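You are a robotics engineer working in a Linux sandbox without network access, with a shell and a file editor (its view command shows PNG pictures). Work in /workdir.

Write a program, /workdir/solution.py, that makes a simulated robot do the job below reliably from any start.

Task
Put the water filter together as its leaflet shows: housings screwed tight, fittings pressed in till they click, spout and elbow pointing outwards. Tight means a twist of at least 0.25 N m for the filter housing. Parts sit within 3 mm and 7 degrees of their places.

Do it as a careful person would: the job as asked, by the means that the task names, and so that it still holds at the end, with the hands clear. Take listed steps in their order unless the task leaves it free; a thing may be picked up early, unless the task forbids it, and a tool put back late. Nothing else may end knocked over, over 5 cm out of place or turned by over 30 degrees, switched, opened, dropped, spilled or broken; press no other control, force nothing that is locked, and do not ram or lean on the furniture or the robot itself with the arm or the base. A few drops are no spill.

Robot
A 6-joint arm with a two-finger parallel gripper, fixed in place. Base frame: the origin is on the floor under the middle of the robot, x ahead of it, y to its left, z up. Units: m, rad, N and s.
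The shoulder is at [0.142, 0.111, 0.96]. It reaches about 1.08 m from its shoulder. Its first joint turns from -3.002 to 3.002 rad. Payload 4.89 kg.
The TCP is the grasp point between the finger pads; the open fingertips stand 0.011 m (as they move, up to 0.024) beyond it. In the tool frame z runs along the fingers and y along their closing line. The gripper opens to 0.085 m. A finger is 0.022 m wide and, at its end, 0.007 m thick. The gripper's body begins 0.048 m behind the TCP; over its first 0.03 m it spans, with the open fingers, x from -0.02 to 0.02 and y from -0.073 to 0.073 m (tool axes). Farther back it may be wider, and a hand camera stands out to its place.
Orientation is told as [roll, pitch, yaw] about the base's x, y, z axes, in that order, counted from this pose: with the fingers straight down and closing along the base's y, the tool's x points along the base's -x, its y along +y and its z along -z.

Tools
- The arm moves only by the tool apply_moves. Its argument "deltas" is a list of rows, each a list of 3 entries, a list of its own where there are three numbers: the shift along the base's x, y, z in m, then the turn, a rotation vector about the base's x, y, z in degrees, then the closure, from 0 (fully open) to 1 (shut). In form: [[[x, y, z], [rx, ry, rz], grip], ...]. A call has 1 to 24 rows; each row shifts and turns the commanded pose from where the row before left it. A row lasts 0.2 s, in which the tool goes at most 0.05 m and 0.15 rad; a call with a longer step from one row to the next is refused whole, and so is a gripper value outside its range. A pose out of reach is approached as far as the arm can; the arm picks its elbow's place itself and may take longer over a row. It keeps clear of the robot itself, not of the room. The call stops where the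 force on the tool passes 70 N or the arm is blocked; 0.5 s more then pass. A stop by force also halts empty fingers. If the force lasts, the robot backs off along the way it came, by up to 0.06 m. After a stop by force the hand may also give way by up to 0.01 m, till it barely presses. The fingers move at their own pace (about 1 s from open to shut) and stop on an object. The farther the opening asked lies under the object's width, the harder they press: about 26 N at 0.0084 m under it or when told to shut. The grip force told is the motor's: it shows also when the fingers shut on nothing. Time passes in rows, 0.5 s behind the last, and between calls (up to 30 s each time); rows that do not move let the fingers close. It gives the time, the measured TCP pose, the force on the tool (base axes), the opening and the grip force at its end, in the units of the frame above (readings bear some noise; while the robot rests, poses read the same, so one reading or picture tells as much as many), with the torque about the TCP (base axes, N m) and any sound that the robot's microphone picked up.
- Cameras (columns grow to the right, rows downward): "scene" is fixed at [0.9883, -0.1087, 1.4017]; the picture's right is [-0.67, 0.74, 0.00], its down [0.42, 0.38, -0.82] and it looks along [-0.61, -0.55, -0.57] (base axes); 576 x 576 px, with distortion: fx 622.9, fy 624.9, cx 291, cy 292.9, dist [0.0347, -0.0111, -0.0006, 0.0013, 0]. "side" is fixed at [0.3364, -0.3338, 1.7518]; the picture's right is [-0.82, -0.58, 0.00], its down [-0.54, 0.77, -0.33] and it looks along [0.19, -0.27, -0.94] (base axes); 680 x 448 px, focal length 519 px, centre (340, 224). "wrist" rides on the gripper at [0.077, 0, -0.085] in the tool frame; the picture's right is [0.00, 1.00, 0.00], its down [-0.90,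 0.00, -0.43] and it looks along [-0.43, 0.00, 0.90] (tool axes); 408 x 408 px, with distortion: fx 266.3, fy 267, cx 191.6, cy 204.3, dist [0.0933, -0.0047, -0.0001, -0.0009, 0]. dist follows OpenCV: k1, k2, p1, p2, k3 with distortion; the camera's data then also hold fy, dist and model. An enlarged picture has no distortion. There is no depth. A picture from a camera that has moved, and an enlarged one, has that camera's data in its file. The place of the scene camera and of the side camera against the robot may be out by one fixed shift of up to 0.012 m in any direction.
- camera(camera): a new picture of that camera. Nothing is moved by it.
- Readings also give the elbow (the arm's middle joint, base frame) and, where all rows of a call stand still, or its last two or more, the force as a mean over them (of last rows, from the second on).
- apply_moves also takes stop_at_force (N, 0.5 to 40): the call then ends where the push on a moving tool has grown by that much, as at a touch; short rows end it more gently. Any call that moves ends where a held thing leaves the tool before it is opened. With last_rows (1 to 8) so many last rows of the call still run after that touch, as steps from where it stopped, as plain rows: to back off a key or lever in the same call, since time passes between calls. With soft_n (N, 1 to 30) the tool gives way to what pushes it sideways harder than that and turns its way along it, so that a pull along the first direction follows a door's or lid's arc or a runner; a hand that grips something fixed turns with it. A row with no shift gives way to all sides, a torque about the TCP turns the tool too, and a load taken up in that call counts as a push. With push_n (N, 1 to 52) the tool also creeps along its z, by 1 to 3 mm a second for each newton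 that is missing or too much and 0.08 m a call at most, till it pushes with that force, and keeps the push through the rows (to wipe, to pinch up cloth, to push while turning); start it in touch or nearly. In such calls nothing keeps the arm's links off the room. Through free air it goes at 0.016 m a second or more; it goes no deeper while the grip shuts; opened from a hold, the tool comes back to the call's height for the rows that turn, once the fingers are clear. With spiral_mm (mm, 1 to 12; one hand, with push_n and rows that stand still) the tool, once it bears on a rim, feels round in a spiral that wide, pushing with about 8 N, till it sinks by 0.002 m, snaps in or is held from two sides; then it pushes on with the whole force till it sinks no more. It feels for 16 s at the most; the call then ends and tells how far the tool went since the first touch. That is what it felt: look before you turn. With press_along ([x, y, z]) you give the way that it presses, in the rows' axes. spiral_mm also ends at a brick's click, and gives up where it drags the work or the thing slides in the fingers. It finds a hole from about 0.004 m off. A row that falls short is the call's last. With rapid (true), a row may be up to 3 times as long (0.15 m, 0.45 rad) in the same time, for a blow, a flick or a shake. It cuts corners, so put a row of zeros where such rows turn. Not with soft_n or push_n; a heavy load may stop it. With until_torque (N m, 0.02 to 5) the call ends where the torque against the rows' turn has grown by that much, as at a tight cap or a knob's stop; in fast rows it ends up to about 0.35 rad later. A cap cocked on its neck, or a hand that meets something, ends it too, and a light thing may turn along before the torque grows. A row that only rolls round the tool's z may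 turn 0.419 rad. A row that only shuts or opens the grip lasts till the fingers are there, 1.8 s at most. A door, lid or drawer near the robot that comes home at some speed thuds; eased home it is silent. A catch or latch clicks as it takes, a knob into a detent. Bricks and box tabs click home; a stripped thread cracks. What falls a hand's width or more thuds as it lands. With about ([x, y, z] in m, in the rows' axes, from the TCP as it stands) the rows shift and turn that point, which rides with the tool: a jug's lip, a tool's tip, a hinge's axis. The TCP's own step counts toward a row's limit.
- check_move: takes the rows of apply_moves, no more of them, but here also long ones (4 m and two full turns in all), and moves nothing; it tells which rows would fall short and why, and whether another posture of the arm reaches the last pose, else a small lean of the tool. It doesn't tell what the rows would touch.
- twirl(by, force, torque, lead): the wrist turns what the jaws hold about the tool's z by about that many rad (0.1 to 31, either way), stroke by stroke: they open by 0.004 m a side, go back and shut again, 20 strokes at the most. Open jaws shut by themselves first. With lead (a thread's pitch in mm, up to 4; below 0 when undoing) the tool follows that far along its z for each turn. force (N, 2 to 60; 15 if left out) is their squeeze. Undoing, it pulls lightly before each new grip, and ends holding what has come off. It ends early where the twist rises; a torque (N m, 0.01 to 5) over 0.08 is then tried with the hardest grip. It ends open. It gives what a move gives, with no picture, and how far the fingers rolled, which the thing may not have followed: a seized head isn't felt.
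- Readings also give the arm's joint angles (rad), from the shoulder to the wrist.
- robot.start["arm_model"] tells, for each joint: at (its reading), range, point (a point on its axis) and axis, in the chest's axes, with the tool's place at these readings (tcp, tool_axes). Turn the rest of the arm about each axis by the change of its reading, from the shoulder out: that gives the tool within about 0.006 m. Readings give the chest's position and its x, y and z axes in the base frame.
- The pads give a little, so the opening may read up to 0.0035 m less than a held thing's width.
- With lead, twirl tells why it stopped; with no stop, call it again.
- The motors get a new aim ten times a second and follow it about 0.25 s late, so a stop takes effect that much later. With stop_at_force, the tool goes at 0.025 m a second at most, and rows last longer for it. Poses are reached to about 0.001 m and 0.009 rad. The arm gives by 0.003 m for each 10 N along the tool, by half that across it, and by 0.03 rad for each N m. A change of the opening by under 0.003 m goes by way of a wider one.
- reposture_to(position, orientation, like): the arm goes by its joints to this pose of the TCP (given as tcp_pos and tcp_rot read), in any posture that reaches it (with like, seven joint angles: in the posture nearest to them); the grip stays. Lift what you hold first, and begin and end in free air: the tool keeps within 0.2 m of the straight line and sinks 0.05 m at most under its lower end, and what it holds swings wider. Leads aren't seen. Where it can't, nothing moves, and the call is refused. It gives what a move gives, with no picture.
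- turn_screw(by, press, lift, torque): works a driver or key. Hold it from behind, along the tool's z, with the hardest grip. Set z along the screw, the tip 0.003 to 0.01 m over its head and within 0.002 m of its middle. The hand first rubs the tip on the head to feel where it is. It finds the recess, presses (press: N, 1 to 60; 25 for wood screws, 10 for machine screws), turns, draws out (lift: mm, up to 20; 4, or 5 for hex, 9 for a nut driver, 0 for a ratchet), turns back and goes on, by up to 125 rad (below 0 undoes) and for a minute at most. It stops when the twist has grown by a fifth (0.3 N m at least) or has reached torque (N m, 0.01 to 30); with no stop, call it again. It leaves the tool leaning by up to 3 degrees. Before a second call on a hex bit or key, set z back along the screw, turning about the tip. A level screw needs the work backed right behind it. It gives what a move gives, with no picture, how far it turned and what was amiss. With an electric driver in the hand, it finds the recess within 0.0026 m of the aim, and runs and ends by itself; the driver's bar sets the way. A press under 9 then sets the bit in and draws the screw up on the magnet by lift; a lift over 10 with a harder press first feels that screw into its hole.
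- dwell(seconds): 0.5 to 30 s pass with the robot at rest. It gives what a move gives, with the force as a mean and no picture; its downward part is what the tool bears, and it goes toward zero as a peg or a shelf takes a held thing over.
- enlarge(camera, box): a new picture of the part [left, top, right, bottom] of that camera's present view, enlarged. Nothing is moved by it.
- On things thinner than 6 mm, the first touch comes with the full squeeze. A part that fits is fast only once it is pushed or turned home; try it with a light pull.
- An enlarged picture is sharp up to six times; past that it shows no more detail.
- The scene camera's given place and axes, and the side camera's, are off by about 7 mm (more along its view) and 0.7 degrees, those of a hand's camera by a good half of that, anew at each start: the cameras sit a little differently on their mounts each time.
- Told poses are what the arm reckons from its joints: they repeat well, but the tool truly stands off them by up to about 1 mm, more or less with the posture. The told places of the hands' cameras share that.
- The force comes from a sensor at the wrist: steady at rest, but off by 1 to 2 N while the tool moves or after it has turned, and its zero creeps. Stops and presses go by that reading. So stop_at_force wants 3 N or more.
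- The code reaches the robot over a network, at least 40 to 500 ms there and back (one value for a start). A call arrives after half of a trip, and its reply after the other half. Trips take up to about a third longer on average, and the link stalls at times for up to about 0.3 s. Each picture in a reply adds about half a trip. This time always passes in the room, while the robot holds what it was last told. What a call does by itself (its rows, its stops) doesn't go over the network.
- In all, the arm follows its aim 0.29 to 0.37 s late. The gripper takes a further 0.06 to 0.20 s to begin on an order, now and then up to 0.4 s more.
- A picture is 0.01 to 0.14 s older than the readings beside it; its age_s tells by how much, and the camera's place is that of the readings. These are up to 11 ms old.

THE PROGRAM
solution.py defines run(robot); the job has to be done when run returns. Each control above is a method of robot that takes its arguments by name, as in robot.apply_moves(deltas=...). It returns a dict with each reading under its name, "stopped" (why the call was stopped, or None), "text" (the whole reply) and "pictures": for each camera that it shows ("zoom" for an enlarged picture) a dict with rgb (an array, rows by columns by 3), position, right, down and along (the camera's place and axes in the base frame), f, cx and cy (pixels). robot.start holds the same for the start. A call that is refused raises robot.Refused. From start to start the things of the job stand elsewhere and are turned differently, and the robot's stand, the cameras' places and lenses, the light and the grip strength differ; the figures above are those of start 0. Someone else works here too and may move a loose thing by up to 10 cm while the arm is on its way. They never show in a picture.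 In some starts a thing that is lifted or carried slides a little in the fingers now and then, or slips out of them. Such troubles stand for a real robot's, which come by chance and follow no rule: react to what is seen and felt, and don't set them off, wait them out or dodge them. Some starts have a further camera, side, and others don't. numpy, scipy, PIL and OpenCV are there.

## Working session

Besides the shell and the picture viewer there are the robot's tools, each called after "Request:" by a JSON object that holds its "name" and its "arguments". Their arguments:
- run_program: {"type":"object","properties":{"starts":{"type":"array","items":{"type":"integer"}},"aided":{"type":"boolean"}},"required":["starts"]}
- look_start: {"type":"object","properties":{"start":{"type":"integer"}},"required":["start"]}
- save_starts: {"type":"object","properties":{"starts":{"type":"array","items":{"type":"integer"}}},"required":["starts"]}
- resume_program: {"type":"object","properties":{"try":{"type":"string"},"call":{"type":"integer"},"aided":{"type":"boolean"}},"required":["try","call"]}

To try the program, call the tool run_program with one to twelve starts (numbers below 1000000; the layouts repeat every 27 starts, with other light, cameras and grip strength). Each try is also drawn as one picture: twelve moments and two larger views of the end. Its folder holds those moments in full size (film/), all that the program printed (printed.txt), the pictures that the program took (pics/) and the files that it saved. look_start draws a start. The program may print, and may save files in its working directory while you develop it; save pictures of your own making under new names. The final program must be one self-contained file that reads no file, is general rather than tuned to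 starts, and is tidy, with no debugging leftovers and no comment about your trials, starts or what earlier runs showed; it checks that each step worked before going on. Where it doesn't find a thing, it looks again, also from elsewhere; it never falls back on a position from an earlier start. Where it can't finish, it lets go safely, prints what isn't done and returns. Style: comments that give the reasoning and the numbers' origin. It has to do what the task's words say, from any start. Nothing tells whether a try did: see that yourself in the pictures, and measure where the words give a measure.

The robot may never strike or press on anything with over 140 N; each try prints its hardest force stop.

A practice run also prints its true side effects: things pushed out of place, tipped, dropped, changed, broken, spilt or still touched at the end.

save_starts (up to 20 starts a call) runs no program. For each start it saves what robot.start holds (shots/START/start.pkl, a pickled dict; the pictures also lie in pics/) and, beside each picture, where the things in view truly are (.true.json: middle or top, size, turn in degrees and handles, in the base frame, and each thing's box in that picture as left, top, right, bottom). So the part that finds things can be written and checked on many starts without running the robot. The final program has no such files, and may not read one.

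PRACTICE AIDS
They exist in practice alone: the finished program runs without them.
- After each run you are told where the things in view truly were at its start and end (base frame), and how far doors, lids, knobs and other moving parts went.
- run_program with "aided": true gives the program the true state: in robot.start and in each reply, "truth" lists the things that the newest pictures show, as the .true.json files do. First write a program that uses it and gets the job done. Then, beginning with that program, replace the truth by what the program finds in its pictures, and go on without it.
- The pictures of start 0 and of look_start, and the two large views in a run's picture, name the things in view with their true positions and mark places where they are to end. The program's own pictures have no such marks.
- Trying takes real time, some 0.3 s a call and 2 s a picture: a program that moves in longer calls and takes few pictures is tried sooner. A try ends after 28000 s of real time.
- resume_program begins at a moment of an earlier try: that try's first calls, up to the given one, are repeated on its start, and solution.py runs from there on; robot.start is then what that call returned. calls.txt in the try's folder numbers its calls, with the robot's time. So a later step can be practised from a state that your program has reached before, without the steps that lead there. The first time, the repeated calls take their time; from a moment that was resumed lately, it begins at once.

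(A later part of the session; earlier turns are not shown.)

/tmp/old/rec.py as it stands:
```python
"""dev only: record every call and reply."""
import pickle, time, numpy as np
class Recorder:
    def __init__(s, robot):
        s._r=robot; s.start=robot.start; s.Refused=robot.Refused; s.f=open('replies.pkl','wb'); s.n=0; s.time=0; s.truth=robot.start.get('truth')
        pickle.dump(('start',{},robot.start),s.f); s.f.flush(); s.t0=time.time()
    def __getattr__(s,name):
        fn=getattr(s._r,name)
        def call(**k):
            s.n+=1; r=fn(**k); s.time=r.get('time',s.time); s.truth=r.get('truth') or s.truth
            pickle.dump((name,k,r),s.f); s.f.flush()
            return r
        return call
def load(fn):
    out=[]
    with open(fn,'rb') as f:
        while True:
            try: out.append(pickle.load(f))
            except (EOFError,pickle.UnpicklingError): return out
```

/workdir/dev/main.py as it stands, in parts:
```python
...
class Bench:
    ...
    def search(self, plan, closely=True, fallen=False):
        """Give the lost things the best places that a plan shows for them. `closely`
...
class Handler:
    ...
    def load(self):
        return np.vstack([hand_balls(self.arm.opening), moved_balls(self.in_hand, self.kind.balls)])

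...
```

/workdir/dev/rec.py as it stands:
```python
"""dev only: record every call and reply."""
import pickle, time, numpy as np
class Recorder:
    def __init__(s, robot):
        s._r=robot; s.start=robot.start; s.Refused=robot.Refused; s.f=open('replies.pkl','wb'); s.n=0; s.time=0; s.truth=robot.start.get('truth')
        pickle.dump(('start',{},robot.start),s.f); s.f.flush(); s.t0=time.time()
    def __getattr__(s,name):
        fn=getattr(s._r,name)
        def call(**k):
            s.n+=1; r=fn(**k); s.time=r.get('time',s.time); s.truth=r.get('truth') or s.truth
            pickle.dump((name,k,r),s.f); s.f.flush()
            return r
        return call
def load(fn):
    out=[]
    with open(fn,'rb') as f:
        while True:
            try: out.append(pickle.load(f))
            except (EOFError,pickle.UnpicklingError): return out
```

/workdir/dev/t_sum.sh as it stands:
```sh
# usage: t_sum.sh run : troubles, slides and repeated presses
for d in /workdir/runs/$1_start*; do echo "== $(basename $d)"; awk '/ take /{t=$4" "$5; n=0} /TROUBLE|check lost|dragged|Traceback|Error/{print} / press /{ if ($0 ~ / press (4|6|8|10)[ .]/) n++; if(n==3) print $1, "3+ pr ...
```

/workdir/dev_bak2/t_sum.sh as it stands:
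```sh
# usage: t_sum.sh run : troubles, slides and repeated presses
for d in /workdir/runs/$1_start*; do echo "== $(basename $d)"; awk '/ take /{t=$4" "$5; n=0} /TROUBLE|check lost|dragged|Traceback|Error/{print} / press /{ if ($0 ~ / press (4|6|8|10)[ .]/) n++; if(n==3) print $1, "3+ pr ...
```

```bash
cd /workdir/dev; sh t_sum.sh 034; grep -n "TROUBLE" -B14 -A8 ../runs/034_start68/log.txt | sed -n '24,52p' | cut -c1-200
```

```text
== 034_start47
 487 1061 watch best 0.88 slid [0.2 1.5 -4.5] [0.4 -0.2 2.4] open 35.6 err[1.1 1.9 -1.1] tilt 0/0
== 034_start48
545 3+ presses spout cost
 564 1303 watch best 0.43 slid [3.2 -0.1 -3.0] [-0.1 -3.4 0.1] open 12.0 
 587 1352 watch best 0.59 slid [-0.2 0.9 -3.6] [4.5 -0.1 0.0] open 35.6 err[-0.7 -4.6 -3.8] tilt 4/1
603 3+ presses inlet elbow
== 034_start49
 95 151 TROUBLE in take the fingers are empty
 161 273 watch best 0.69 slid [-0.1 -0.6 -6.3] [-4.2 4.0 -7.4] open 35.6 err[-1.2 -2.5 -6.3] tilt 6/9
 513 1092 watch best 0.74 slid [-0.5 -0.2 -13.0] [-0.2 -0.0 -1.0] open 12.1 
== 034_start51
138 3+ presses pressure meter
== 034_start67
 68 119 check lost ['seal']
 68 119 TROUBLE in take a seal seems to have moved
 421 941 TROUBLE in advance the pressure meter is not where it was
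 547 1188 watch best 0.87 slid [-0.5 -1.3 -4.5] [0.1 -0.0 2.7] open 35.6 err[0.1 0.4 -1.4] tilt 0/0
== 034_start68
 165 315 check lost ['mineral cartridge']
 165 315 TROUBLE in take a mineral cartridge seems to have moved
 334 616 TROUBLE in bring stopped in row 11: the held thing left the tool; the commanded pose is now the measured one
 970 1784 TROUBLE in advance it is nowhere to be seen
1159 2092 TROUBLE in advance it is nowhere to be seen
== 034_start69
 222 471 TROUBLE in advance the bung is not where it was
 530 1309 watch best 0.76 slid [1.5 0.4 -2.7] [0.3 -0.9 -0.1] open 12.0 
== 034_start88
 113 221 check lost ['seal']
 113 221 TROUBLE in take a seal seems to have moved
389 3+ presses housing cost
 527 1247 watch best 0.86 slid [-0.3 -2.6 -0.2] [0.1 0.3 4.1] open 11.9 
--
108- 298  552   inspect ok best 0.92 err[1.6 -0.7 0.3] tilt 0/0
109- 298  552 MOUNT bung True  real 557
110- 302  562 study bung True best 0.97 moved[-0.2 0.7 -0.0]err[1.1 -0.1 0.5] tilt 0/0
111- 302  562 take bung cost 1.4 0,0,0,-10 lean 0,0 play 0.006 -> ('mineral cartridge', '[0.0 0.0 89.0]')
112- 310  573   hover [0.1 0.3] open 21.5/21.8 settle [0.4 0.1 0.0] [-0.1 -0.2 0.2] score 0.95 err[0.7 0.3 -0.5] tilt 0/2
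113- 313  578   watch best 0.74 slid [0.0 0.0 0.0] [0.0 0.0 0.0] open 21.5 err[0.6 -0.3 -0.6] tilt 0/2
114- 314  578   sight [0.2 0.7]
115- 316  584   press 8 left [-0.3 -0.4 -1.0] F [0.1 0.5 0.8] []
116- 320  590   sight [0.8 -0.1]
117- 320  590   inspect ok best 0.90 err[1.0 -0.3 0.3] tilt 0/0
118- 320  590 MOUNT bung True  real 588
119- 324  598 study housing True best 0.72 moved[-0.6 1.2 0.0]err[0.4 -0.8 -0.5] tilt 0/0
120- 324  598 take housing cost 0.0 0,0,0,0 lean 0,0 play 0.006 -> ('filter base', '[-88.0 27.0 41.0]')
121- 332  612   hover [-0.3 0.3] open 55.4/56.3 settle [0.1 0.1 0.0] [0.4 -0.0 -0.1] score 0.79 err[0.2 -0.4 -0.5] tilt 0/0
122: 334  616 TROUBLE in bring stopped in row 11: the held thing left the tool; the commanded pose is now the measured one
123- 345  624 search; lost: ['housing']
124- 379  671 study housing False best 0.39 [374.5 -773.1 815.0]
125- 383  681 study housing False best 0.34 [880.6 -491.4 768.6]
126- 388  694 study housing False best 0.39 [382.6 -791.0 854.7]
127- 393  705 study housing False best 0.28 [362.8 -770.4 841.5]
128- 397  714 study housing False best 0.47 [752.6 -701.2 768.6]
129- 397  714 search; lost: ['housing']
130- 431  758 study housing False best 0.31 [344.8 -673.8 813.6]
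--
194- 867 1598 study housing False best 0.42 [337.3 -680.7 814.0]
195- 871 1605 study housing False best 0.20 [348.8 -721.2 813.5]
196- 871 1605 search; lost: ['housing']
197- 906 1658 study housing False best 0.29 [752.3 -750.8 768.6]
```

View /workdir/runs/034_start68/film.png

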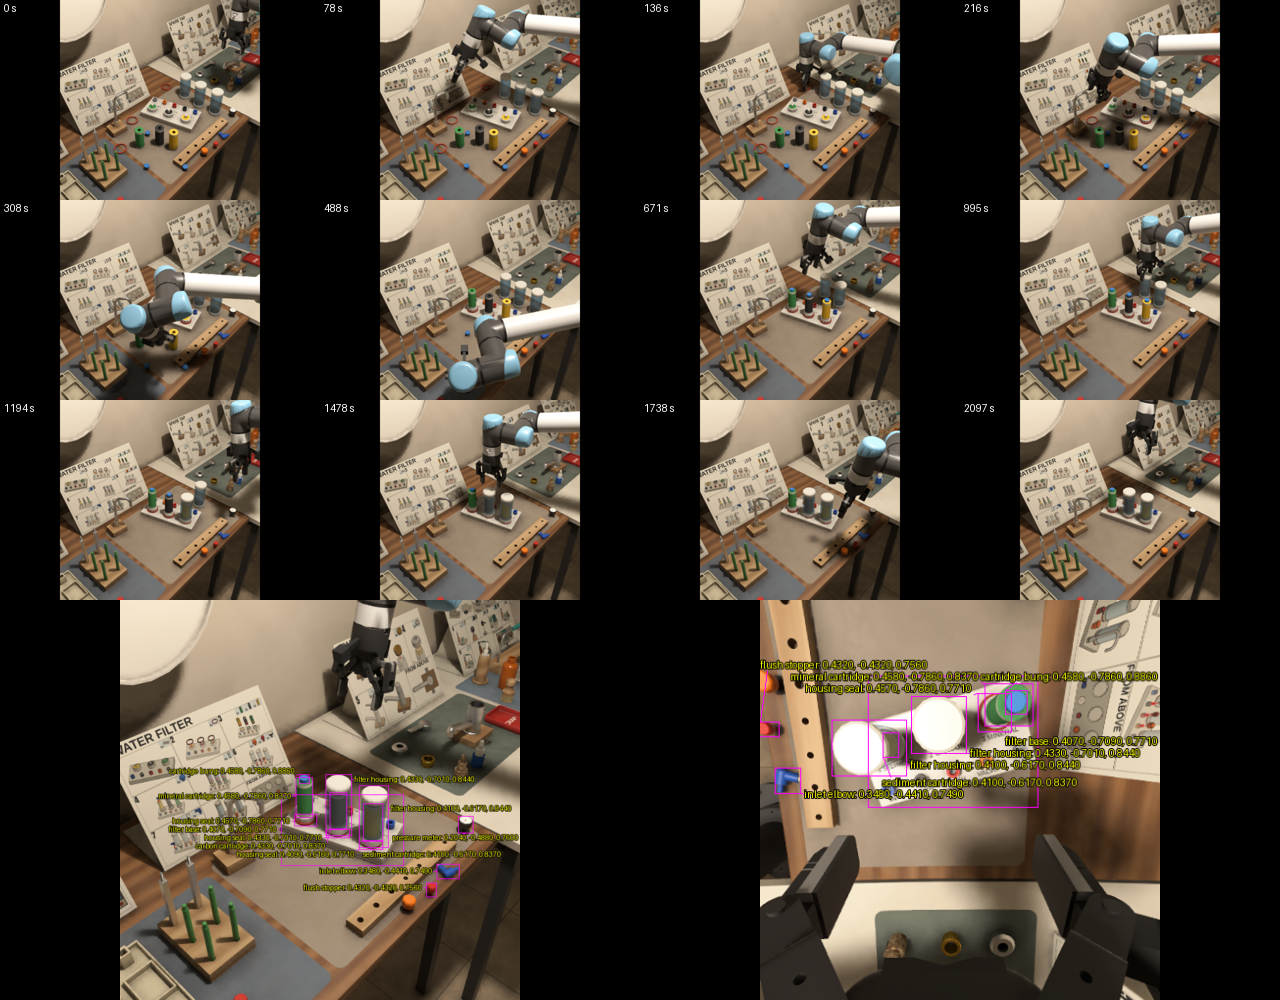

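```bash
cd /workdir/dev; cat > x.py <<'E'
from tools import *
import glob,re
# all slips so far: where and when
for d in sorted(glob.glob('/workdir/runs/0*_start*')):
    try: lg=open(d+'/log.txt').read()
    except: continue
    hits=[l for l in lg.split('\n') if 'left the tool' in l or ('fingers are empty' in l and 'in take' not in l)]
    if not hits: continue
    try: L=load(d+'/replies.pkl')
    except Exception as e: print(d,hits[0][:80],'no replies'); continue
    for h in hits:
        n=int(h.split()[0]); 
        if n>=len(L): print(d,h[:60]); continue
        name,k,r=L[n]; what=[l for l in lg.split('\n') if ' take ' in l and 'TROUBLE' not in l and int(l.split()[0])<=n][-1].split()[3:5]
        rows=np.array([x[0] for x in k.get('deltas',[[[0,0,0]]])])*1e3
        m=re.search(r'row (\d+)',h); row=int(m.group(1)) if m else 0
        c=np.cumsum(rows,axis=0)
        print(d[-11:],n,what,'row',row,'/',len(rows),'so far',c[row-1].round(),'of',c[-1].round(),'tcp',np.round(np.array(r['tcp_pos'])*1e3),'heard',r.get('heard'),'t',r['time']-L[n-1][2].get('time',0))
E
OMP_NUM_THREADS=1 python x.py
```

```text
/014_start0 441 ['housing', 'cost'] row 7 / 11 so far [ 83.  -2. 160.] of [169.   8. 169.] tcp [ 210. -644. 1030.] heard None t 2.199999999999932
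/workdir/runs/022_start11  602 1278 TROUBLE in bring stopped in row 8: the held thing 
024_start11 262 ['bung', 'cost'] row 8 / 11 so far [ -91. -101.  146.] of [-125. -131.  150.] tcp [ 683. -527.  926.] heard None t 2.300000000000068
024_start11 423 ['housing', 'cost'] row 7 / 14 so far [ 53. -65. 171.] of [ 221. -171.  169.] tcp [ 266. -478. 1029.] heard None t 2.2000000000000455
024_start11 522 ['pressure', 'meter'] row 9 / 24 so far [ -4. -36.  68.] of [-21. -98.  42.] tcp [ 552. -496.  875.] heard None t 2.5
024_start11 715 ['inlet', 'elbow'] row 11 / 11 so far [ 102. -138.   35.] of [ 102. -138.   35.] tcp [ 598. -568.  846.] heard None t 3.1000000000001364
/024_start2 195 ['sediment', 'cartridge'] row 8 / 8 so far [-97.  39.  75.] of [-97.  39.  75.] tcp [ 536. -678.  909.] heard None t 2.3000000000000114
/024_start7 214 ['mineral', 'cartridge'] row 9 / 19 so far [-124.  -41.  168.] of [-286.  -52.   75.] tcp [ 524. -574. 1000.] heard None t 2.599999999999966
/024_start7 506 ['spout', 'cost'] row 8 / 21 so far [-132.   31.  177.] of [-334.  160.   28.] tcp [ 546. -671. 1084.] heard thud t 2.5
025_start10 403 ['housing', 'cost'] row 7 / 12 so far [ 55. -60. 155.] of [ 156. -124.  169.] tcp [ 213. -543. 1017.] heard None t 1.8999999999999773
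025_start12 75 ['seal', 'cost'] row 13 / 13 so far [-120.   25.   61.] of [-120.   25.   61.] tcp [576. 532. 826.] heard None t 3.3999999999999915
025_start12 453 ['seal', 'cost'] row 21 / 21 so far [-155.  138.   61.] of [-155.  138.   61.] tcp [577. 534. 827.] heard None t 5.100000000000023
/025_start3 660 ['inlet', 'elbow'] row 18 / 23 so far [-179.  -22.  -75.] of [-179.  -22. -183.] tcp [ 207. -524.  960.] heard thud t 4.2000000000000455
026_start12 167 ['carbon', 'cartridge'] row 8 / 16 so far [  29. -117.  160.] of [   8. -244.   75.] tcp [578. 667. 985.] heard None t 2.1000000000000227
026_start12 458 ['valve', 'cost'] row 10 / 13 so far [ 63. -93.  66.] of [ 63. -93.  42.] tcp [496. 397. 889.] heard thud t 2.5
026_start34 75 ['seal', 'cost'] row 7 / 16 so far [ 85.  37. 150.] of [202. 110.  61.] tcp [ 269. -723.  916.] heard None t 2.0
027_start27 188 ['mineral', 'cartridge'] row 9 / 10 so far [-182.  -87.   75.] of [-182.  -87.   75.] tcp [ 608. -614.  899.] heard None t 2.1999999999999886
027_start27 487 ['flush', 'stopper'] row 13 / 24 so far [90. 28. 52.] of [176.  93.  60.] tcp [ 356. -783.  853.] heard None t 3.2999999999999545
027_start38 519 ['inlet', 'elbow'] row 13 / 24 so far [144. -51.  91.] of [251.  31.  91.] tcp [ 378. -523.  879.] heard thud t 3.400000000000091
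028_start36 191 ['mineral', 'cartridge'] row 7 / 23 so far [-47.  17. 210.] of [-384. -148.   75.] tcp [ 802. -263. 1007.] heard None t 2.2999999999999545
028_start41 494 ['spout', 'cost'] row 7 / 24 so far [-74.  31. 152.] of [-355.  331.    6.] tcp [ 616. -803. 1057.] heard None t 2.400000000000091
028_start42 510 ['inlet', 'elbow'] row 12 / 24 so far [  5. -25. 189.] of [  3. -54.  38.] tcp [552. 207. 977.] heard thud t 3.099999999999909
029_start41 289 ['bung', 'cost'] row 13 / 15 so far [-154. -330.  150.] of [-154. -330.  150.] tcp [ 513. -716.  928.] heard thud t 3.3999999999999773
029_start41 361 ['bung', 'cost'] row 22 / 23 so far [ 141.  253. -133.] of [ 141.  253. -133.] tcp [ 593. -535.  847.] heard thud t 5.199999999999932
029_start41 618 ['spout', 'cost'] row 0 / 4 so far [-0.  2. 19.] of [-0.  2. 19.] tcp [ 286. -471.  919.] heard None t 1514.5
029_start56 76 ['seal', 'cost'] row 11 / 14 so far [131. 118.  90.] of [131. 118.  61.] tcp [ 527. -684.  886.] heard None t 2.6999999999999886
029_start56 269 ['bung', 'cost'] row 10 / 10 so far [ -46. -124.  150.] of [ -46. -124.  150.] tcp [ 446. -676.  938.] heard thud t 2.8999999999999773
029_start57 239 ['mineral', 'cartridge'] row 9 / 9 so far [-140.  -67.   75.] of [-140.  -67.   75.] tcp [ 527. -544.  909.] heard None t 2.7999999999999545
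030_start61 279 ['housing', 'cost'] row 8 / 15 so far [ 81.   5. 167.] of [283.  62. 169.] tcp [ 180. -678. 1045.] heard None t 2.2999999999999545
030_start63 132 ['seal', 'cost'] row 12 / 12 so far [  -4. -145.  -53.] of [  -4. -145.  -53.] tcp [ 574. -442.  781.] heard None t 3.5999999999999943
030_start65 250 ['bung', 'cost'] row 9 / 11 so far [-125. -131.  150.] of [-125. -131.  150.] tcp [ 636. -580.  932.] heard thud t 2.800000000000068
033_start47 543 ['inlet', 'elbow'] row 11 / 24 so far [ 97. -38. 121.] of [254.  32. 111.] tcp [ 223. -556.  913.] heard thud, thud t 2.7999999999999545
033_start48 490 ['spout', 'cost'] row 14 / 14 so far [21. 39. 15.] of [21. 39. 15.] tcp [ 654. -764.  975.] heard None t 4.0
034_start68 334 ['housing', 'cost'] row 11 / 11 so far [166. -53. 169.] of [166. -53. 169.] tcp [ 411. -617. 1049.] heard thud t 3.0
```

```bash
cd /workdir/runs; f(){ awk -v a=$2 -v b=$3 '$1>=a && $1<=b' $1/log.txt | sed 's/  */ /g' | cut -c1-170; echo; }; f 034_start48 520 615; f 034_start88 372 402; f 034_start51 118 146; f 034_start49 84 100
```

```text
 520 1201 study inlet elbow True best 0.84 moved[1.0 1.3 -0.0]err[-0.1 -0.0 0.1] tilt 0/0
 520 1201 MOUNT inlet elbow False {'hold_back': True} real 1165
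 525 1217 study spout True best 0.86 moved[0.1 0.0 0.0]
 525 1217 take spout cost 2.7 3,200,60,0 lean 37,36 play 0.015 -> ('spout block', '[0.0 0.0 15.8]')
 533 1234 hover [1.2 -0.6] open 12.7/12.0 settle [-0.2 0.6 -0.1] [0.4 -0.2 -2.3] score 0.62 
 536 1240 watch best 0.73 slid [0.5 -1.0 -2.0] [-0.3 -0.7 0.1] open 12.7 
 537 1240 sight [-1.3 -1.1]
 539 1245 press 6 left [0.5 0.6 12.2] F [0.2 -0.1 0.3] []
 541 1247 watch best 0.74 slid [0.0 0.0 0.0] [0.0 0.0 0.0] open 12.7 
 542 1247 sight [-1.3 -1.1]
 544 1252 press 6 left [0.1 0.4 10.8] F [-0.5 0.3 -0.9] []
 545 1256 press 10 left [0.4 0.5 -2.5] F [0.1 0.1 0.7] []
 552 1274 study spout True best 0.73 moved[-2.3 1.1 -2.2]
 552 1274 take spout cost 1.3 0,180,-38,0 lean 41,38 play 0.006 -> ('filter base', '[110.0 -40.0 29.0]')
 561 1296 hover [-1.2 1.1] open 12.0/12.0 settle [0.9 -1.8 0.2] [0.2 0.3 0.0] score 0.99 
 564 1303 watch best 0.43 slid [3.2 -0.1 -3.0] [-0.1 -3.4 0.1] open 12.0 
 565 1303 sight [0.4 0.4]
 567 1310 press 10 left [2.6 0.3 -3.5] F [5.8 -0.8 0.8] ['snap']
 571 1317 sight [0.3 -0.0]
 571 1317 inspect ok best 0.83 
 571 1317 MOUNT spout True real 1245
 576 1330 study inlet elbow True best 0.83 moved[-0.1 -0.1 -0.0]err[-0.1 -0.1 0.1] tilt 0/0
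 576 1330 take inlet elbow cost 1.4 1,270,-15,0 lean 15,15 play 0.006 -> ('filter base', '[-110.0 -40.0 29.0]')
 584 1347 hover [-0.3 0.1] open 35.6/35.5 settle [0.1 -0.2 -0.0] [-0.1 0.0 -1.1] score 0.79 err[-0.4 -0.2 -0.9] tilt 0/0
 587 1352 watch best 0.59 slid [-0.2 0.9 -3.6] [4.5 -0.1 0.0] open 35.6 err[-0.7 -4.6 -3.8] tilt 4/1
 588 1352 sight [-0.1 0.7]
 590 1358 press 10 left [0.5 -0.9 8.8] F [-0.4 -2.4 -0.9] []
 591 1361 press 14 left [0.2 -2.6 -2.4] F [-0.7 -1.9 1.5] []
 592 1364 press 18 left [0.4 -2.6 -2.5] F [-0.3 -1.4 1.5] []
 594 1366 watch best 0.61 slid [0.0 0.0 0.0] [0.0 0.0 0.0] open 35.6 err[-0.6 -4.3 -2.8] tilt 0/5
 595 1366 sight [-0.2 0.5]
 597 1373 press 10 left [0.5 -0.8 -2.1] F [-0.3 -3.8 1.1] []
 598 1375 press 18 left [0.6 -0.8 -2.3] F [-1.4 -3.2 2.1] []
 600 1378 watch best 0.61 slid [0.0 0.0 0.0] [0.0 0.0 0.0] open 35.6 err[-0.8 -4.6 -3.1] tilt 1/5
 601 1378 sight [-0.1 0.7]
 603 1383 press 10 left [-0.0 0.1 11.9] F [0.4 -0.5 1.3] []
 605 1385 watch best 0.61 slid [0.0 0.0 0.0] [0.0 0.0 0.0] open 35.6 err[-0.4 -4.4 -3.5] tilt 0/6
 606 1385 sight [-0.1 0.6]
 608 1392 press 10 left [0.2 0.5 -2.2] F [-0.2 -0.3 1.8] []
 609 1394 press 18 left [0.3 -0.5 -3.0] F [0.8 -2.8 1.3] ['snap']
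 613 1399 sight [-0.2 0.4]
 613 1399 inspect ok best 0.80 err[0.2 -0.9 -0.7] tilt 0/0
 613 1399 MOUNT inlet elbow True real 1323

 372 866 sight [0.4 -0.7]
 376 876 watch best 0.89 slid [0.0 0.0 0.0] [0.0 0.0 0.0] open 55.4 err[-0.3 1.1 -0.5] tilt 0/0
 377 876 sight [0.9 -0.6]
 379 881 press 4 left [-0.2 -0.3 5.0] F [-0.3 0.3 -1.5] []
 381 883 watch best 0.90 slid [0.0 0.0 0.0] [0.0 0.0 0.0] open 55.4 err[-0.3 0.7 -0.1] tilt 0/0
 382 883 sight [0.4 -0.9]
 384 888 press 4 left [-0.8 0.7 4.8] F [-0.2 0.0 -0.6] []
 386 890 watch best 0.90 slid [0.0 0.0 0.0] [0.0 0.0 0.0] open 55.4 err[-0.5 0.1 0.1] tilt 0/0
 387 890 sight [0.6 -0.5]
 389 895 press 4 left [-0.3 -0.4 0.2] F [1.3 -3.5 -2.5] []
 390 960 twirl 12.758 7 the twist at the wrist rose to the torque asked for z -5.5 
 396 971 base best 0.83 [-0.6 0.1] -0.4 err[-0.3 0.0 0.0] tilt 0/0
 398 974 sight [-0.7 -1.3]
 398 974 inspect ok best 0.88 err[0.1 0.1 -0.5] tilt 0/0
 398 974 MOUNT housing True real 995
 402 984 study pressure meter True best 0.93 moved[-0.4 0.8 0.0]err[-0.0 0.3 -0.5] tilt 0/0
 402 984 take pressure meter cost 0.4 0,0,-8,-4 lean 8,8 play 0.006 -> ('filter base', '[-55.0 -40.0 29.0]')

 121 246 hover [-0.8 -0.3] open 32.4/33.0 settle [0.7 -0.4 0.2] [-1.1 0.2 0.0] score 0.59 err[0.6 -1.2 1.0] tilt 63/64
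 125 255 watch best 0.68 slid [0.0 0.0 0.0] [0.0 0.0 0.0] open 32.4 err[-1.2 -0.3 -0.2] tilt 0/1
 126 255 sight [0.9 -0.8]
 128 260 press 6 left [0.4 0.6 14.9] F [0.5 0.8 0.9] []
 130 262 watch best 0.68 slid [0.0 0.0 0.0] [0.0 0.0 0.0] open 32.4 err[-1.3 -0.5 0.2] tilt 0/1
 131 262 sight [0.6 -0.9]
 133 267 press 6 left [0.2 0.7 14.8] F [0.0 0.3 0.3] []
 135 268 watch best 0.68 slid [0.0 0.0 0.0] [0.0 0.0 0.0] open 32.4 err[-1.1 -1.0 -0.0] tilt 0/1
 136 268 sight [0.9 -1.0]
 138 276 press 6 left [0.5 0.6 -0.1] F [-0.9 0.3 0.7] []
 145 293 study seal True best 0.92 moved[-0.1 -0.1 0.0]err[0.3 -0.7 -0.2] tilt 0/0
 145 293 take seal cost 1.6 0,0,0,0 lean 0,0 play 0.006 -> ('filter base', '[88.0 27.0 28.0]')

 87 136 study seal True best 0.87 moved[-0.9 -0.1 -0.0]err[-0.2 -0.5 -0.2] tilt 0/0
 87 136 take seal cost 2.4 0,0,-8,10 lean 8,8 play 0.006 -> ('filter base', '[0.0 27.0 28.0]')
 95 151 TROUBLE in take the fingers are empty
```

```bash
cd /workdir/dev; cat t_drop.py | cut -c1-220; mkdir -p ../dev_bak4; cp p*.py main.py ../dev_bak4/; (OMP_NUM_THREADS=1 nice timeout 1500 python t_drop.py 11 14 spout elbow housing bung meter > d1.txt 2>&1 &)
```

```text
"""kinematic dry run of the recovery for parts lying at random places: t_drop.py seed count kindname..."""
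from t_plan import *
import main
class FakeHandler:
    def __init__(s,b): s.b=b; s.log=[]; s.aim=np.eye(4)
    def take(s,t,m): s.t=t; s.move=m; s.log.append(t.kind.name.split()[-1][:4]+'%d(%.0f)'%(m.hold.family[0],m.cost))
    def bring(s): pass
    def set_in(s): pass
    def screw(s): pass
    def let_go(s,end):
        t=s.t; p=end.pose; t.pose=p
        if t.kind.is_round and 1.8<tilt(p)<2.2: t.pose=frame((*t.centre[:2],TABLE),heading(p[:3,2]))@t.kind.resting(90,0)
    def shove(s,t,tool,stroke): s.log.append('shove'); t.pushed=stroke; t.pose=shifted(t.pose,stroke-.004*unit(stroke))
def job_of(b):
    j=Job.__new__(Job); j.bench,j.arm,j.handler=b,b.arm,FakeHandler(b); b.confirm=lambda t:None; b.follow_base=lambda:None; j.inspect=lambda *a:None
    return j
def scene(n,name,rng):
    b=bench_of(n); S=list(steps(b)); idx=rng.choice([i for i,(k,_) in enumerate(S) if name in k.name])
    for k,seat in S[:idx]:
        t=[t for t in b.loose() if t.kind is k][0]; t.pose=shifted(seat.pose,-THREAD*MM*UP*(k is HOUSING)); t.mounted=True
    kind,seat=S[idx]; t=[t for t in b.loose() if t.kind is kind][0]; ob=b.obstacles([t]); start=t.centre
    while True:
        a=start+(seat.pose[:3,3]-start)*rng.uniform(0,.6)+rng.normal(0,.07,3); a[2]=TABLE
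        if os.environ.get('WIDE'): a=place(b.rack.pose,(rng.uniform(.2,.5),rng.uniform(-.07,.25),0))
        x,y,_=place(inv(b.rack.pose),a)
        if not(-.45<x<(.55 if os.environ.get('WIDE') else .4) and -.075<y<.39): continue
        rests=kind.rests[kind is SPOUT:]; rest=rests[rng.integers(len(rests))] if rng.random()<.3 else kind.lying[rng.integers(len(kind.lying))] if kind.lying else rests[0]
        if kind.stem and abs(rest[2,2]-1)<.01: continue
        p=frame(a,rng.uniform(0,7))@rest; gap=lambda p:ob.gap(moved_balls(p,kind.balls))
        if gap(p)<0: continue
        if rng.random()<.6:
            d=unit(np.cross(p[:3,2],UP))*rng.choice([-1,1]) if kind.is_round and abs(p[2,2])<.5 else circle(1000,0,count=36)[rng.integers(36)]
            for k in range(60 if kind.is_round else 20):
                q=shifted(p,.002*d)
                if gap(q)<0 or place(inv(b.rack.pose),place(q,kind.centre))[1]<-.075: break
                p=q
        t.pose=p; return b,t,seat
def dry(b,t,seat):
    j=job_of(b); j.choose=lambda k,s:t
    for k in range(14):
        try: j.advance(t.kind,seat,False)
        except Trouble as e: return False,j.handler.log+[str(e)]
        if seat.filled: return True,j.handler.log
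    return False,j.handler.log+['loop']
if __name__=='__main__':
    s0,cnt=int(sys.argv[1]),int(sys.argv[2])
    for name in sys.argv[3:]:
        ok=0; T=time.time()
        for sd in range(s0,s0+cnt):
            rng=np.random.default_rng(sd); n=STARTS[sd%len(STARTS)]; b,t,seat=scene(n,name,rng); info='%s sd%d L%d rack%s d%.2f h%.2f tilt%.0f'%(name,sd,n,np.round(place(inv(b.rack.pose),t.centre)[:2]*1e3).astype(int),no
            t0=time.time(); r,log=dry(b,t,seat); ok+=r
            if not r or 'shove' in log or time.time()-t0>60: print('OK  ' if r else 'FAIL',info,' '.join(log),'%ds'%(time.time()-t0),flush=True)
        print(name,ok,'of',cnt,'%ds'%(time.time()-T),flush=True)
```

Request:
{"name": "run_program", "arguments": {"starts": [70,71,72,73,74,75,76,77], "aided": true}}

```text
start 70: the program ran to its end; ended at 1311 s after 546 calls; force stops 0; side effects: none; picture: runs/035_start70/film.png
truly, at the start (base frame, m): filter base middle [0.548, 0.495, 0.771], turned -89.0 degrees; housing seal middle [0.718, 0.599, 0.743], turned 49.0 degrees; sediment cartridge middle [0.566, 0.773, 0.789], turned 137.0 degrees; cartridge bung middle [0.447, 0.688, 0.749], turned -6.0 degrees; housing seal middle [0.711, 0.487, 0.743], turned -152.0 degrees; carbon cartridge middle [0.616, 0.688, 0.789], turned -89.0 degrees; cartridge bung middle [0.677, 0.557, 0.749], turned 136.0 degrees; housing seal middle [0.682, 0.407, 0.743], turned -91.0 degrees; mineral cartridge middle [0.52, 0.678, 0.789], turned 97.0 degrees; cartridge bung middle [0.426, 0.411, 0.749], turned 60.0 degrees; filter housing middle [0.47, 0.282, 0.809], turned -129.0 degrees; filter housing middle [0.576, 0.281, 0.809], turned -75.0 degrees; filter housing middle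 [0.689, 0.318, 0.809], turned -148.0 degrees; inlet elbow middle [0.343, 0.567, 0.749], turned 111.0 degrees; pressure meter middle [0.354, 0.44, 0.76], turned 65.0 degrees; flush stopper middle [0.437, 0.552, 0.756], turned 87.0 degrees
truly, at the end (base frame, m): filter base middle [0.547, 0.494, 0.771], turned -89.0 degrees; housing seal middle [0.574, 0.494, 0.771], turned 22.0 degrees; sediment cartridge middle [0.573, 0.583, 0.837], turned 126.0 degrees; cartridge bung middle [0.573, 0.583, 0.886], turned -13.0 degrees; housing seal middle [0.573, 0.583, 0.771], turned -135.0 degrees; carbon cartridge middle [0.575, 0.495, 0.837], turned -96.0 degrees; cartridge bung middle [0.575, 0.496, 0.886], turned 106.0 degrees; housing seal middle [0.576, 0.407, 0.771], turned 163.0 degrees; mineral cartridge middle [0.577, 0.407, 0.837], turned 82.0 degrees; cartridge bung middle [0.576, 0.407, 0.886], turned 89.0 degrees; filter housing middle [0.573, 0.583, 0.844], turned -109.0 degrees; filter housing middle [0.574, 0.495, 0.844], turned -67.0 degrees; filter housing middle [0.576, 0.407, 0.844], turned -143.0 degrees; inlet elbow middle [0.506, 0.612, 0.79], turned -88.0 degrees; pressure meter middle [0.507, 0.549, 0.789], turned 28.0 degrees; flush stopper middle [0.507, 0.494, 0.785], turned 82.0 degrees
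The filter is assembled.
sim 1310 real 1267

start 71: the program ran to its end; ended at 389 s after 203 calls; force stops 0; side effects: none; picture: runs/035_start71/film.png
truly, at the start (base frame, m): filter base middle [0.537, 0.482, 0.771], turned -92.0 degrees; housing seal middle [0.701, 0.501, 0.743], turned 80.0 degrees; sediment cartridge middle [0.658, 0.705, 0.789], turned -119.0 degrees; cartridge bung middle [0.392, 0.695, 0.749], turned -52.0 degrees; housing seal middle [0.67, 0.407, 0.743], turned -76.0 degrees; carbon cartridge middle [0.53, 0.72, 0.789], turned -151.0 degrees; cartridge bung middle [0.602, 0.747, 0.749], turned 80.0 degrees; housing seal middle [0.705, 0.28, 0.743], turned -76.0 degrees; mineral cartridge middle [0.559, 0.657, 0.789], turned 174.0 degrees; cartridge bung middle [0.383, 0.647, 0.749], turned -151.0 degrees; filter housing middle [0.466, 0.157, 0.809], turned 117.0 degrees; filter housing middle [0.549, 0.285, 0.809], turned -80.0 degrees; filter housing middle [0.574, 0.186, 0.809], turned 135.0 degrees; inlet elbow middle [0.387, 0.199, 0.749], turned -79.0 degrees; pressure meter middle [0.33, 0.567, 0.76], turned 139.0 degrees; flush stopper middle [0.466, 0.27, 0.756], turned -68.0 degrees
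truly, at the end (base frame, m): filter base middle [0.537, 0.482, 0.771], turned -92.0 degrees; housing seal middle [0.567, 0.569, 0.771], turned 95.0 degrees; sediment cartridge middle [0.658, 0.705, 0.789], turned -119.0 degrees; cartridge bung middle [0.392, 0.695, 0.749], turned -52.0 degrees; housing seal middle [0.67, 0.407, 0.743], turned -76.0 degrees; carbon cartridge middle [0.53, 0.72, 0.789], turned -151.0 degrees; cartridge bung middle [0.602, 0.747, 0.749], turned 80.0 degrees; housing seal middle [0.564, 0.481, 0.771], turned -65.0 degrees; mineral cartridge middle [0.559, 0.657, 0.789], turned 174.0 degrees; cartridge bung middle [0.383, 0.647, 0.749], turned -151.0 degrees; filter housing middle [0.466, 0.157, 0.809], turned 117.0 degrees; filter housing middle [0.549, 0.285, 0.809], turned -80.0 degrees; filter housing middle [0.574, 0.186, 0.809], turned 135.0 degrees; inlet elbow middle [0.387, 0.199, 0.749], turned -79.0 degrees; pressure meter middle [0.33, 0.567, 0.76], turned 139.0 degrees; flush stopper middle [0.466, 0.27, 0.756], turned -68.0 degrees
seal: the valve is not where it was
seal: the valve is not where it was
seal: the valve is not where it was
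seal: the valve is not where it was
Not done: seal, sediment cartridge, carbon cartridge, mineral cartridge, bung, bung, bung, housing, housing, housing, pressure meter, flush stopper, valve, spout, inlet elbow
sim 389 real 465

start 72: the program ran to its end; ended at 1518 s after 591 calls; force stops 0; side effects: none; picture: runs/035_start72/film.png
truly, at the start (base frame, m): filter base middle [0.398, -0.608, 0.771], turned -180.0 degrees; housing seal middle [0.483, -0.73, 0.743], turned -180.0 degrees; sediment cartridge middle [0.664, -0.766, 0.789], turned 161.0 degrees; cartridge bung middle [0.288, -0.484, 0.749], turned -81.0 degrees; housing seal middle [0.198, -0.563, 0.743], turned 113.0 degrees; carbon cartridge middle [0.592, -0.642, 0.789], turned 167.0 degrees; cartridge bung middle [0.191, -0.472, 0.749], turned -101.0 degrees; housing seal middle [0.261, -0.757, 0.743], turned -131.0 degrees; mineral cartridge middle [0.672, -0.526, 0.789], turned 101.0 degrees; cartridge bung middle [0.676, -0.655, 0.749], turned -28.0 degrees; filter housing middle [0.114, -0.596, 0.809], turned -95.0 degrees; filter housing middle [0.376, -0.769, 0.809], turned 87.0 degrees; filter housing middle [0.114, -0.677, 0.809], turned 108.0 degrees; inlet elbow middle [0.683, -0.594, 0.749], turned -144.0 degrees; pressure meter middle [0.45, -0.397, 0.76], turned -73.0 degrees; flush stopper middle [0.356, -0.708, 0.756], turned -60.0 degrees
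truly, at the end (base frame, m): filter base middle [0.398, -0.609, 0.771], turned 178.0 degrees; housing seal middle [0.309, -0.633, 0.771], turned 27.0 degrees; sediment cartridge middle [0.485, -0.638, 0.837], turned 158.0 degrees; cartridge bung middle [0.397, -0.635, 0.886], turned -68.0 degrees; housing seal middle [0.398, -0.636, 0.771], turned 64.0 degrees; carbon cartridge middle [0.397, -0.635, 0.837], turned -76.0 degrees; cartridge bung middle [0.485, -0.638, 0.886], turned -26.0 degrees; housing seal middle [0.486, -0.638, 0.771], turned -104.0 degrees; mineral cartridge middle [0.309, -0.634, 0.837], turned 79.0 degrees; cartridge bung middle [0.309, -0.634, 0.886], turned -42.0 degrees; filter housing middle [0.485, -0.638, 0.844], turned -99.0 degrees; filter housing middle [0.309, -0.633, 0.844], turned -91.0 degrees; filter housing middle [0.397, -0.636, 0.844], turned 133.0 degrees; inlet elbow middle [0.518, -0.572, 0.79], turned 179.0 degrees; pressure meter middle [0.454, -0.57, 0.789], turned -104.0 degrees; flush stopper middle [0.399, -0.569, 0.785], turned 146.0 degrees
carbon cartridge: stopped in row 8: the held thing left the tool; the commanded pose is now the measured one
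housing: stopped in row 11: the held thing left the tool; the commanded pose is now the measured one
The filter is assembled.
sim 1518 real 1399

start 73: the program ran to its end; ended at 1289 s after 565 calls; force stops 0; side effects: none; picture: runs/035_start73/film.png
truly, at the start (base frame, m): filter base middle [0.55, 0.445, 0.771], turned -90.0 degrees; housing seal middle [0.561, 0.64, 0.743], turned -26.0 degrees; sediment cartridge middle [0.747, 0.738, 0.789], turned -175.0 degrees; cartridge bung middle [0.398, 0.66, 0.749], turned -60.0 degrees; housing seal middle [0.67, 0.447, 0.743], turned -53.0 degrees; carbon cartridge middle [0.752, 0.427, 0.789], turned -61.0 degrees; cartridge bung middle [0.644, 0.676, 0.749], turned 169.0 degrees; housing seal middle [0.714, 0.549, 0.743], turned 111.0 degrees; mineral cartridge middle [0.453, 0.727, 0.789], turned -18.0 degrees; cartridge bung middle [0.448, 0.636, 0.749], turned -116.0 degrees; filter housing middle [0.37, 0.198, 0.809], turned -18.0 degrees; filter housing middle [0.588, 0.228, 0.809], turned -162.0 degrees; filter housing middle [0.779, 0.204, 0.809], turned 39.0 degrees; inlet elbow middle [0.546, 0.685, 0.749], turned -40.0 degrees; pressure meter middle [0.447, 0.341, 0.76], turned -175.0 degrees; flush stopper middle [0.473, 0.231, 0.756], turned 68.0 degrees
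truly, at the end (base frame, m): filter base middle [0.549, 0.445, 0.771], turned -90.0 degrees; housing seal middle [0.576, 0.445, 0.771], turned -40.0 degrees; sediment cartridge middle [0.576, 0.534, 0.837], turned 173.0 degrees; cartridge bung middle [0.577, 0.445, 0.886], turned -96.0 degrees; housing seal middle [0.576, 0.533, 0.771], turned -53.0 degrees; carbon cartridge middle [0.576, 0.446, 0.837], turned -51.0 degrees; cartridge bung middle [0.576, 0.357, 0.886], turned -175.0 degrees; housing seal middle [0.575, 0.357, 0.771], turned 141.0 degrees; mineral cartridge middle [0.576, 0.357, 0.837], turned -60.0 degrees; cartridge bung middle [0.576, 0.534, 0.886], turned -112.0 degrees; filter housing middle [0.576, 0.533, 0.844], turned -19.0 degrees; filter housing middle [0.575, 0.357, 0.844], turned -156.0 degrees; filter housing middle [0.576, 0.445, 0.844], turned 44.0 degrees; inlet elbow middle [0.509, 0.563, 0.79], turned -89.0 degrees; pressure meter middle [0.509, 0.5, 0.789], turned 153.0 degrees; flush stopper middle [0.509, 0.445, 0.785], turned 48.0 degrees
The filter is assembled.
sim 1289 real 1293

start 74: the program ran to its end; ended at 1609 s after 784 calls; force stops 0; side effects: none; picture: runs/035_start74/film.png
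truly, at the start (base frame, m): filter base middle [0.396, -0.664, 0.771], turned -180.0 degrees; housing seal middle [0.655, -0.687, 0.743], turned -167.0 degrees; sediment cartridge middle [0.573, -0.684, 0.789], turned 174.0 degrees; cartridge bung middle [0.561, -0.519, 0.761], turned -70.0 degrees; housing seal middle [0.39, -0.803, 0.743], turned 173.0 degrees; carbon cartridge middle [0.576, -0.75, 0.789], turned -75.0 degrees; cartridge bung middle [0.429, -0.428, 0.749], turned 165.0 degrees; housing seal middle [0.306, -0.865, 0.743], turned 10.0 degrees; mineral cartridge middle [0.633, -0.556, 0.789], turned 85.0 degrees; cartridge bung middle [0.407, -0.526, 0.749], turned -91.0 degrees; filter housing middle [0.127, -0.631, 0.809], turned 28.0 degrees; filter housing middle [0.191, -0.728, 0.809], turned 163.0 degrees; filter housing middle [0.198, -0.813, 0.809], turned 88.0 degrees; inlet elbow middle [0.455, -0.773, 0.749], turned -89.0 degrees; pressure meter middle [0.627, -0.467, 0.76], turned 125.0 degrees; flush stopper middle [0.186, -0.534, 0.756], turned 45.0 degrees
truly, at the end (base frame, m): filter base middle [0.395, -0.664, 0.771], turned 180.0 degrees; housing seal middle [0.308, -0.691, 0.771], turned -109.0 degrees; sediment cartridge middle [0.484, -0.691, 0.837], turned 159.0 degrees; cartridge bung middle [0.395, -0.691, 0.886], turned -66.0 degrees; housing seal middle [0.483, -0.691, 0.771], turned -125.0 degrees; carbon cartridge middle [0.396, -0.691, 0.837], turned -82.0 degrees; cartridge bung middle [0.308, -0.691, 0.886], turned 5.0 degrees; housing seal middle [0.396, -0.69, 0.771], turned 14.0 degrees; mineral cartridge middle [0.308, -0.691, 0.837], turned 70.0 degrees; cartridge bung middle [0.484, -0.692, 0.886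], turned -81.0 degrees; filter housing middle [0.307, -0.691, 0.844], turned -165.0 degrees; filter housing middle [0.483, -0.691, 0.844], turned 163.0 degrees; filter housing middle [0.395, -0.691, 0.844], turned 111.0 degrees; inlet elbow middle [0.514, -0.624, 0.79], turned -180.0 degrees; pressure meter middle [0.45, -0.624, 0.789], turned 49.0 degrees; flush stopper middle [0.395, -0.624, 0.785], turned 57.0 degrees
seal: stopped in row 20: the held thing left the tool; the commanded pose is now the measured one
seal: a seal seems to have moved
housing: stopped in row 8: the held thing left the tool; the commanded pose is now the measured one
housing: it has slid too far in the fingers
The filter is assembled.
sim 1609 real 1520

start 75: the program ran to its end; ended at 1412 s after 658 calls; force stops 0; side effects: none; picture: runs/035_start75/film.png
truly, at the start (base frame, m): filter base middle [0.445, -0.6, 0.771], turned 180.0 degrees; housing seal middle [0.57, -0.737, 0.743], turned -54.0 degrees; sediment cartridge middle [0.623, -0.64, 0.789], turned 77.0 degrees; cartridge bung middle [0.498, -0.76, 0.749], turned 21.0 degrees; housing seal middle [0.436, -0.759, 0.743], turned -165.0 degrees; carbon cartridge middle [0.713, -0.669, 0.789], turned -82.0 degrees; cartridge bung middle [0.724, -0.602, 0.749], turned -140.0 degrees; housing seal middle [0.346, -0.74, 0.743], turned -166.0 degrees; mineral cartridge middle [0.659, -0.532, 0.789], turned -146.0 degrees; cartridge bung middle [0.328, -0.395, 0.749], turned 152.0 degrees; filter housing middle [0.158, -0.609, 0.809], turned 102.0 degrees; filter housing middle [0.262, -0.593, 0.809], turned -178.0 degrees; filter housing middle [0.243, -0.779, 0.809], turned 91.0 degrees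; inlet elbow middle [0.273, -0.52, 0.749], turned 126.0 degrees; pressure meter middle [0.266, -0.705, 0.76], turned 26.0 degrees; flush stopper middle [0.433, -0.76, 0.749], turned -36.0 degrees
truly, at the end (base frame, m): filter base middle [0.445, -0.6, 0.771], turned 180.0 degrees; housing seal middle [0.444, -0.627, 0.771], turned -67.0 degrees; sediment cartridge middle [0.533, -0.628, 0.837], turned 75.0 degrees; cartridge bung middle [0.534, -0.627, 0.886], turned 22.0 degrees; housing seal middle [0.532, -0.628, 0.771], turned -91.0 degrees; carbon cartridge middle [0.445, -0.627, 0.837], turned -113.0 degrees; cartridge bung middle [0.445, -0.627, 0.886], turned -171.0 degrees; housing seal middle [0.357, -0.626, 0.771], turned -148.0 degrees; mineral cartridge middle [0.357, -0.626, 0.837], turned -176.0 degrees; cartridge bung middle [0.357, -0.627, 0.886], turned 160.0 degrees; filter housing middle [0.445, -0.627, 0.844], turned 115.0 degrees; filter housing middle [0.533, -0.628, 0.844], turned -165.0 degrees; filter housing middle [0.357, -0.626, 0.844], turned 107.0 degrees; inlet elbow middle [0.563, -0.561, 0.79], turned 179.0 degrees; pressure meter middle [0.5, -0.56, 0.789], turned -9.0 degrees; flush stopper middle [0.445, -0.56, 0.785], turned -132.0 degrees
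bung: a bung seems to have moved
The filter is assembled.
sim 1412 real 1376

start 76: the program ran to its end; ended at 1250 s after 514 calls; force stops 0; side effects: none; picture: runs/035_start76/film.png
truly, at the start (base frame, m): filter base middle [0.557, 0.487, 0.771], turned -91.0 degrees; housing seal middle [0.603, 0.775, 0.743], turned -176.0 degrees; sediment cartridge middle [0.627, 0.702, 0.789], turned 23.0 degrees; cartridge bung middle [0.343, 0.516, 0.749], turned 75.0 degrees; housing seal middle [0.69, 0.512, 0.743], turned 46.0 degrees; carbon cartridge middle [0.481, 0.71, 0.789], turned -168.0 degrees; cartridge bung middle [0.33, 0.335, 0.749], turned -71.0 degrees; housing seal middle [0.697, 0.362, 0.743], turned -84.0 degrees; mineral cartridge middle [0.418, 0.739, 0.789], turned 137.0 degrees; cartridge bung middle [0.449, 0.472, 0.749], turned 150.0 degrees; filter housing middle [0.384, 0.258, 0.809], turned -108.0 degrees; filter housing middle [0.566, 0.253, 0.809], turned -161.0 degrees; filter housing middle [0.659, 0.272, 0.809], turned 147.0 degrees; inlet elbow middle [0.666, 0.38, 0.751], turned 75.0 degrees; pressure meter middle [0.488, 0.291, 0.76], turned -52.0 degrees; flush stopper middle [0.444, 0.355, 0.756], turned -114.0 degrees
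truly, at the end (base frame, m): filter base middle [0.556, 0.486, 0.771], turned -91.0 degrees; housing seal middle [0.583, 0.485, 0.771], turned 151.0 degrees; sediment cartridge middle [0.585, 0.574, 0.837], turned 18.0 degrees; cartridge bung middle [0.581, 0.398, 0.886], turned 96.0 degrees; housing seal middle [0.585, 0.573, 0.771], turned 46.0 degrees; carbon cartridge middle [0.583, 0.485, 0.837], turned -169.0 degrees; housing seal middle [0.581, 0.397, 0.771], turned -67.0 degrees; mineral cartridge middle [0.581, 0.398, 0.837], turned 107.0 degrees; cartridge bung middle [0.583, 0.485, 0.886], turned 153.0 degrees; filter housing middle [0.581, 0.397, 0.844], turned -110.0 degrees; filter housing middle [0.585, 0.573, 0.844], turned -144.0 degrees; filter housing middle [0.583, 0.485, 0.844], turned 152.0 degrees; inlet elbow middle [0.519, 0.605, 0.79], turned -92.0 degrees; pressure meter middle [0.517, 0.542, 0.789], turned -104.0 degrees; flush stopper middle [0.516, 0.487, 0.785], turned -119.0 degrees; valve spindle middle [0.515, 0.432, 0.787], turned 178.0 degrees
The filter is assembled.
sim 1250 real 1240

start 77: the program ran to its end; ended at 1436 s after 554 calls; force stops 0; side effects: none; picture: runs/035_start77/film.png
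truly, at the start (base frame, m): filter base middle [0.445, -0.6, 0.771], turned 180.0 degrees; housing seal middle [0.538, -0.751, 0.743], turned -172.0 degrees; sediment cartridge middle [0.653, -0.513, 0.789], turned 65.0 degrees; cartridge bung middle [0.74, -0.669, 0.749], turned -180.0 degrees; housing seal middle [0.44, -0.755, 0.743], turned -174.0 degrees; carbon cartridge middle [0.674, -0.67, 0.789], turned -42.0 degrees; cartridge bung middle [0.427, -0.495, 0.749], turned 37.0 degrees; housing seal middle [0.343, -0.75, 0.743], turned -173.0 degrees; mineral cartridge middle [0.734, -0.588, 0.789], turned 177.0 degrees; cartridge bung middle [0.491, -0.382, 0.749], turned 55.0 degrees; filter housing middle [0.199, -0.521, 0.809], turned 56.0 degrees; filter housing middle [0.238, -0.616, 0.809], turned 170.0 degrees; filter housing middle [0.242, -0.726, 0.809], turned -105.0 degrees; inlet elbow middle [0.534, -0.749, 0.751], turned -18.0 degrees; pressure meter middle [0.652, -0.42, 0.76], turned -63.0 degrees; flush stopper middle [0.53, -0.5, 0.756], turned -82.0 degrees
truly, at the end (base frame, m): filter base middle [0.445, -0.599, 0.771], turned 179.0 degrees; housing seal middle [0.357, -0.625, 0.771], turned -113.0 degrees; sediment cartridge middle [0.533, -0.627, 0.837], turned 63.0 degrees; cartridge bung middle [0.356, -0.625, 0.886], turned 137.0 degrees; housing seal middle [0.533, -0.627, 0.771], turned -159.0 degrees; carbon cartridge middle [0.445, -0.627, 0.837], turned -58.0 degrees; cartridge bung middle [0.532, -0.628, 0.886], turned 53.0 degrees; housing seal middle [0.444, -0.626, 0.771], turned 172.0 degrees; mineral cartridge middle [0.357, -0.626, 0.837], turned 147.0 degrees; cartridge bung middle [0.445, -0.628, 0.886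], turned 50.0 degrees; filter housing middle [0.445, -0.626, 0.844], turned 83.0 degrees; filter housing middle [0.533, -0.627, 0.844], turned -172.0 degrees; filter housing middle [0.357, -0.625, 0.844], turned -87.0 degrees; inlet elbow middle [0.564, -0.561, 0.79], turned 179.0 degrees; pressure meter middle [0.5, -0.56, 0.789], turned 170.0 degrees; flush stopper middle [0.445, -0.559, 0.785], turned -100.0 degrees
The filter is assembled.
sim 1436 real 1355
```

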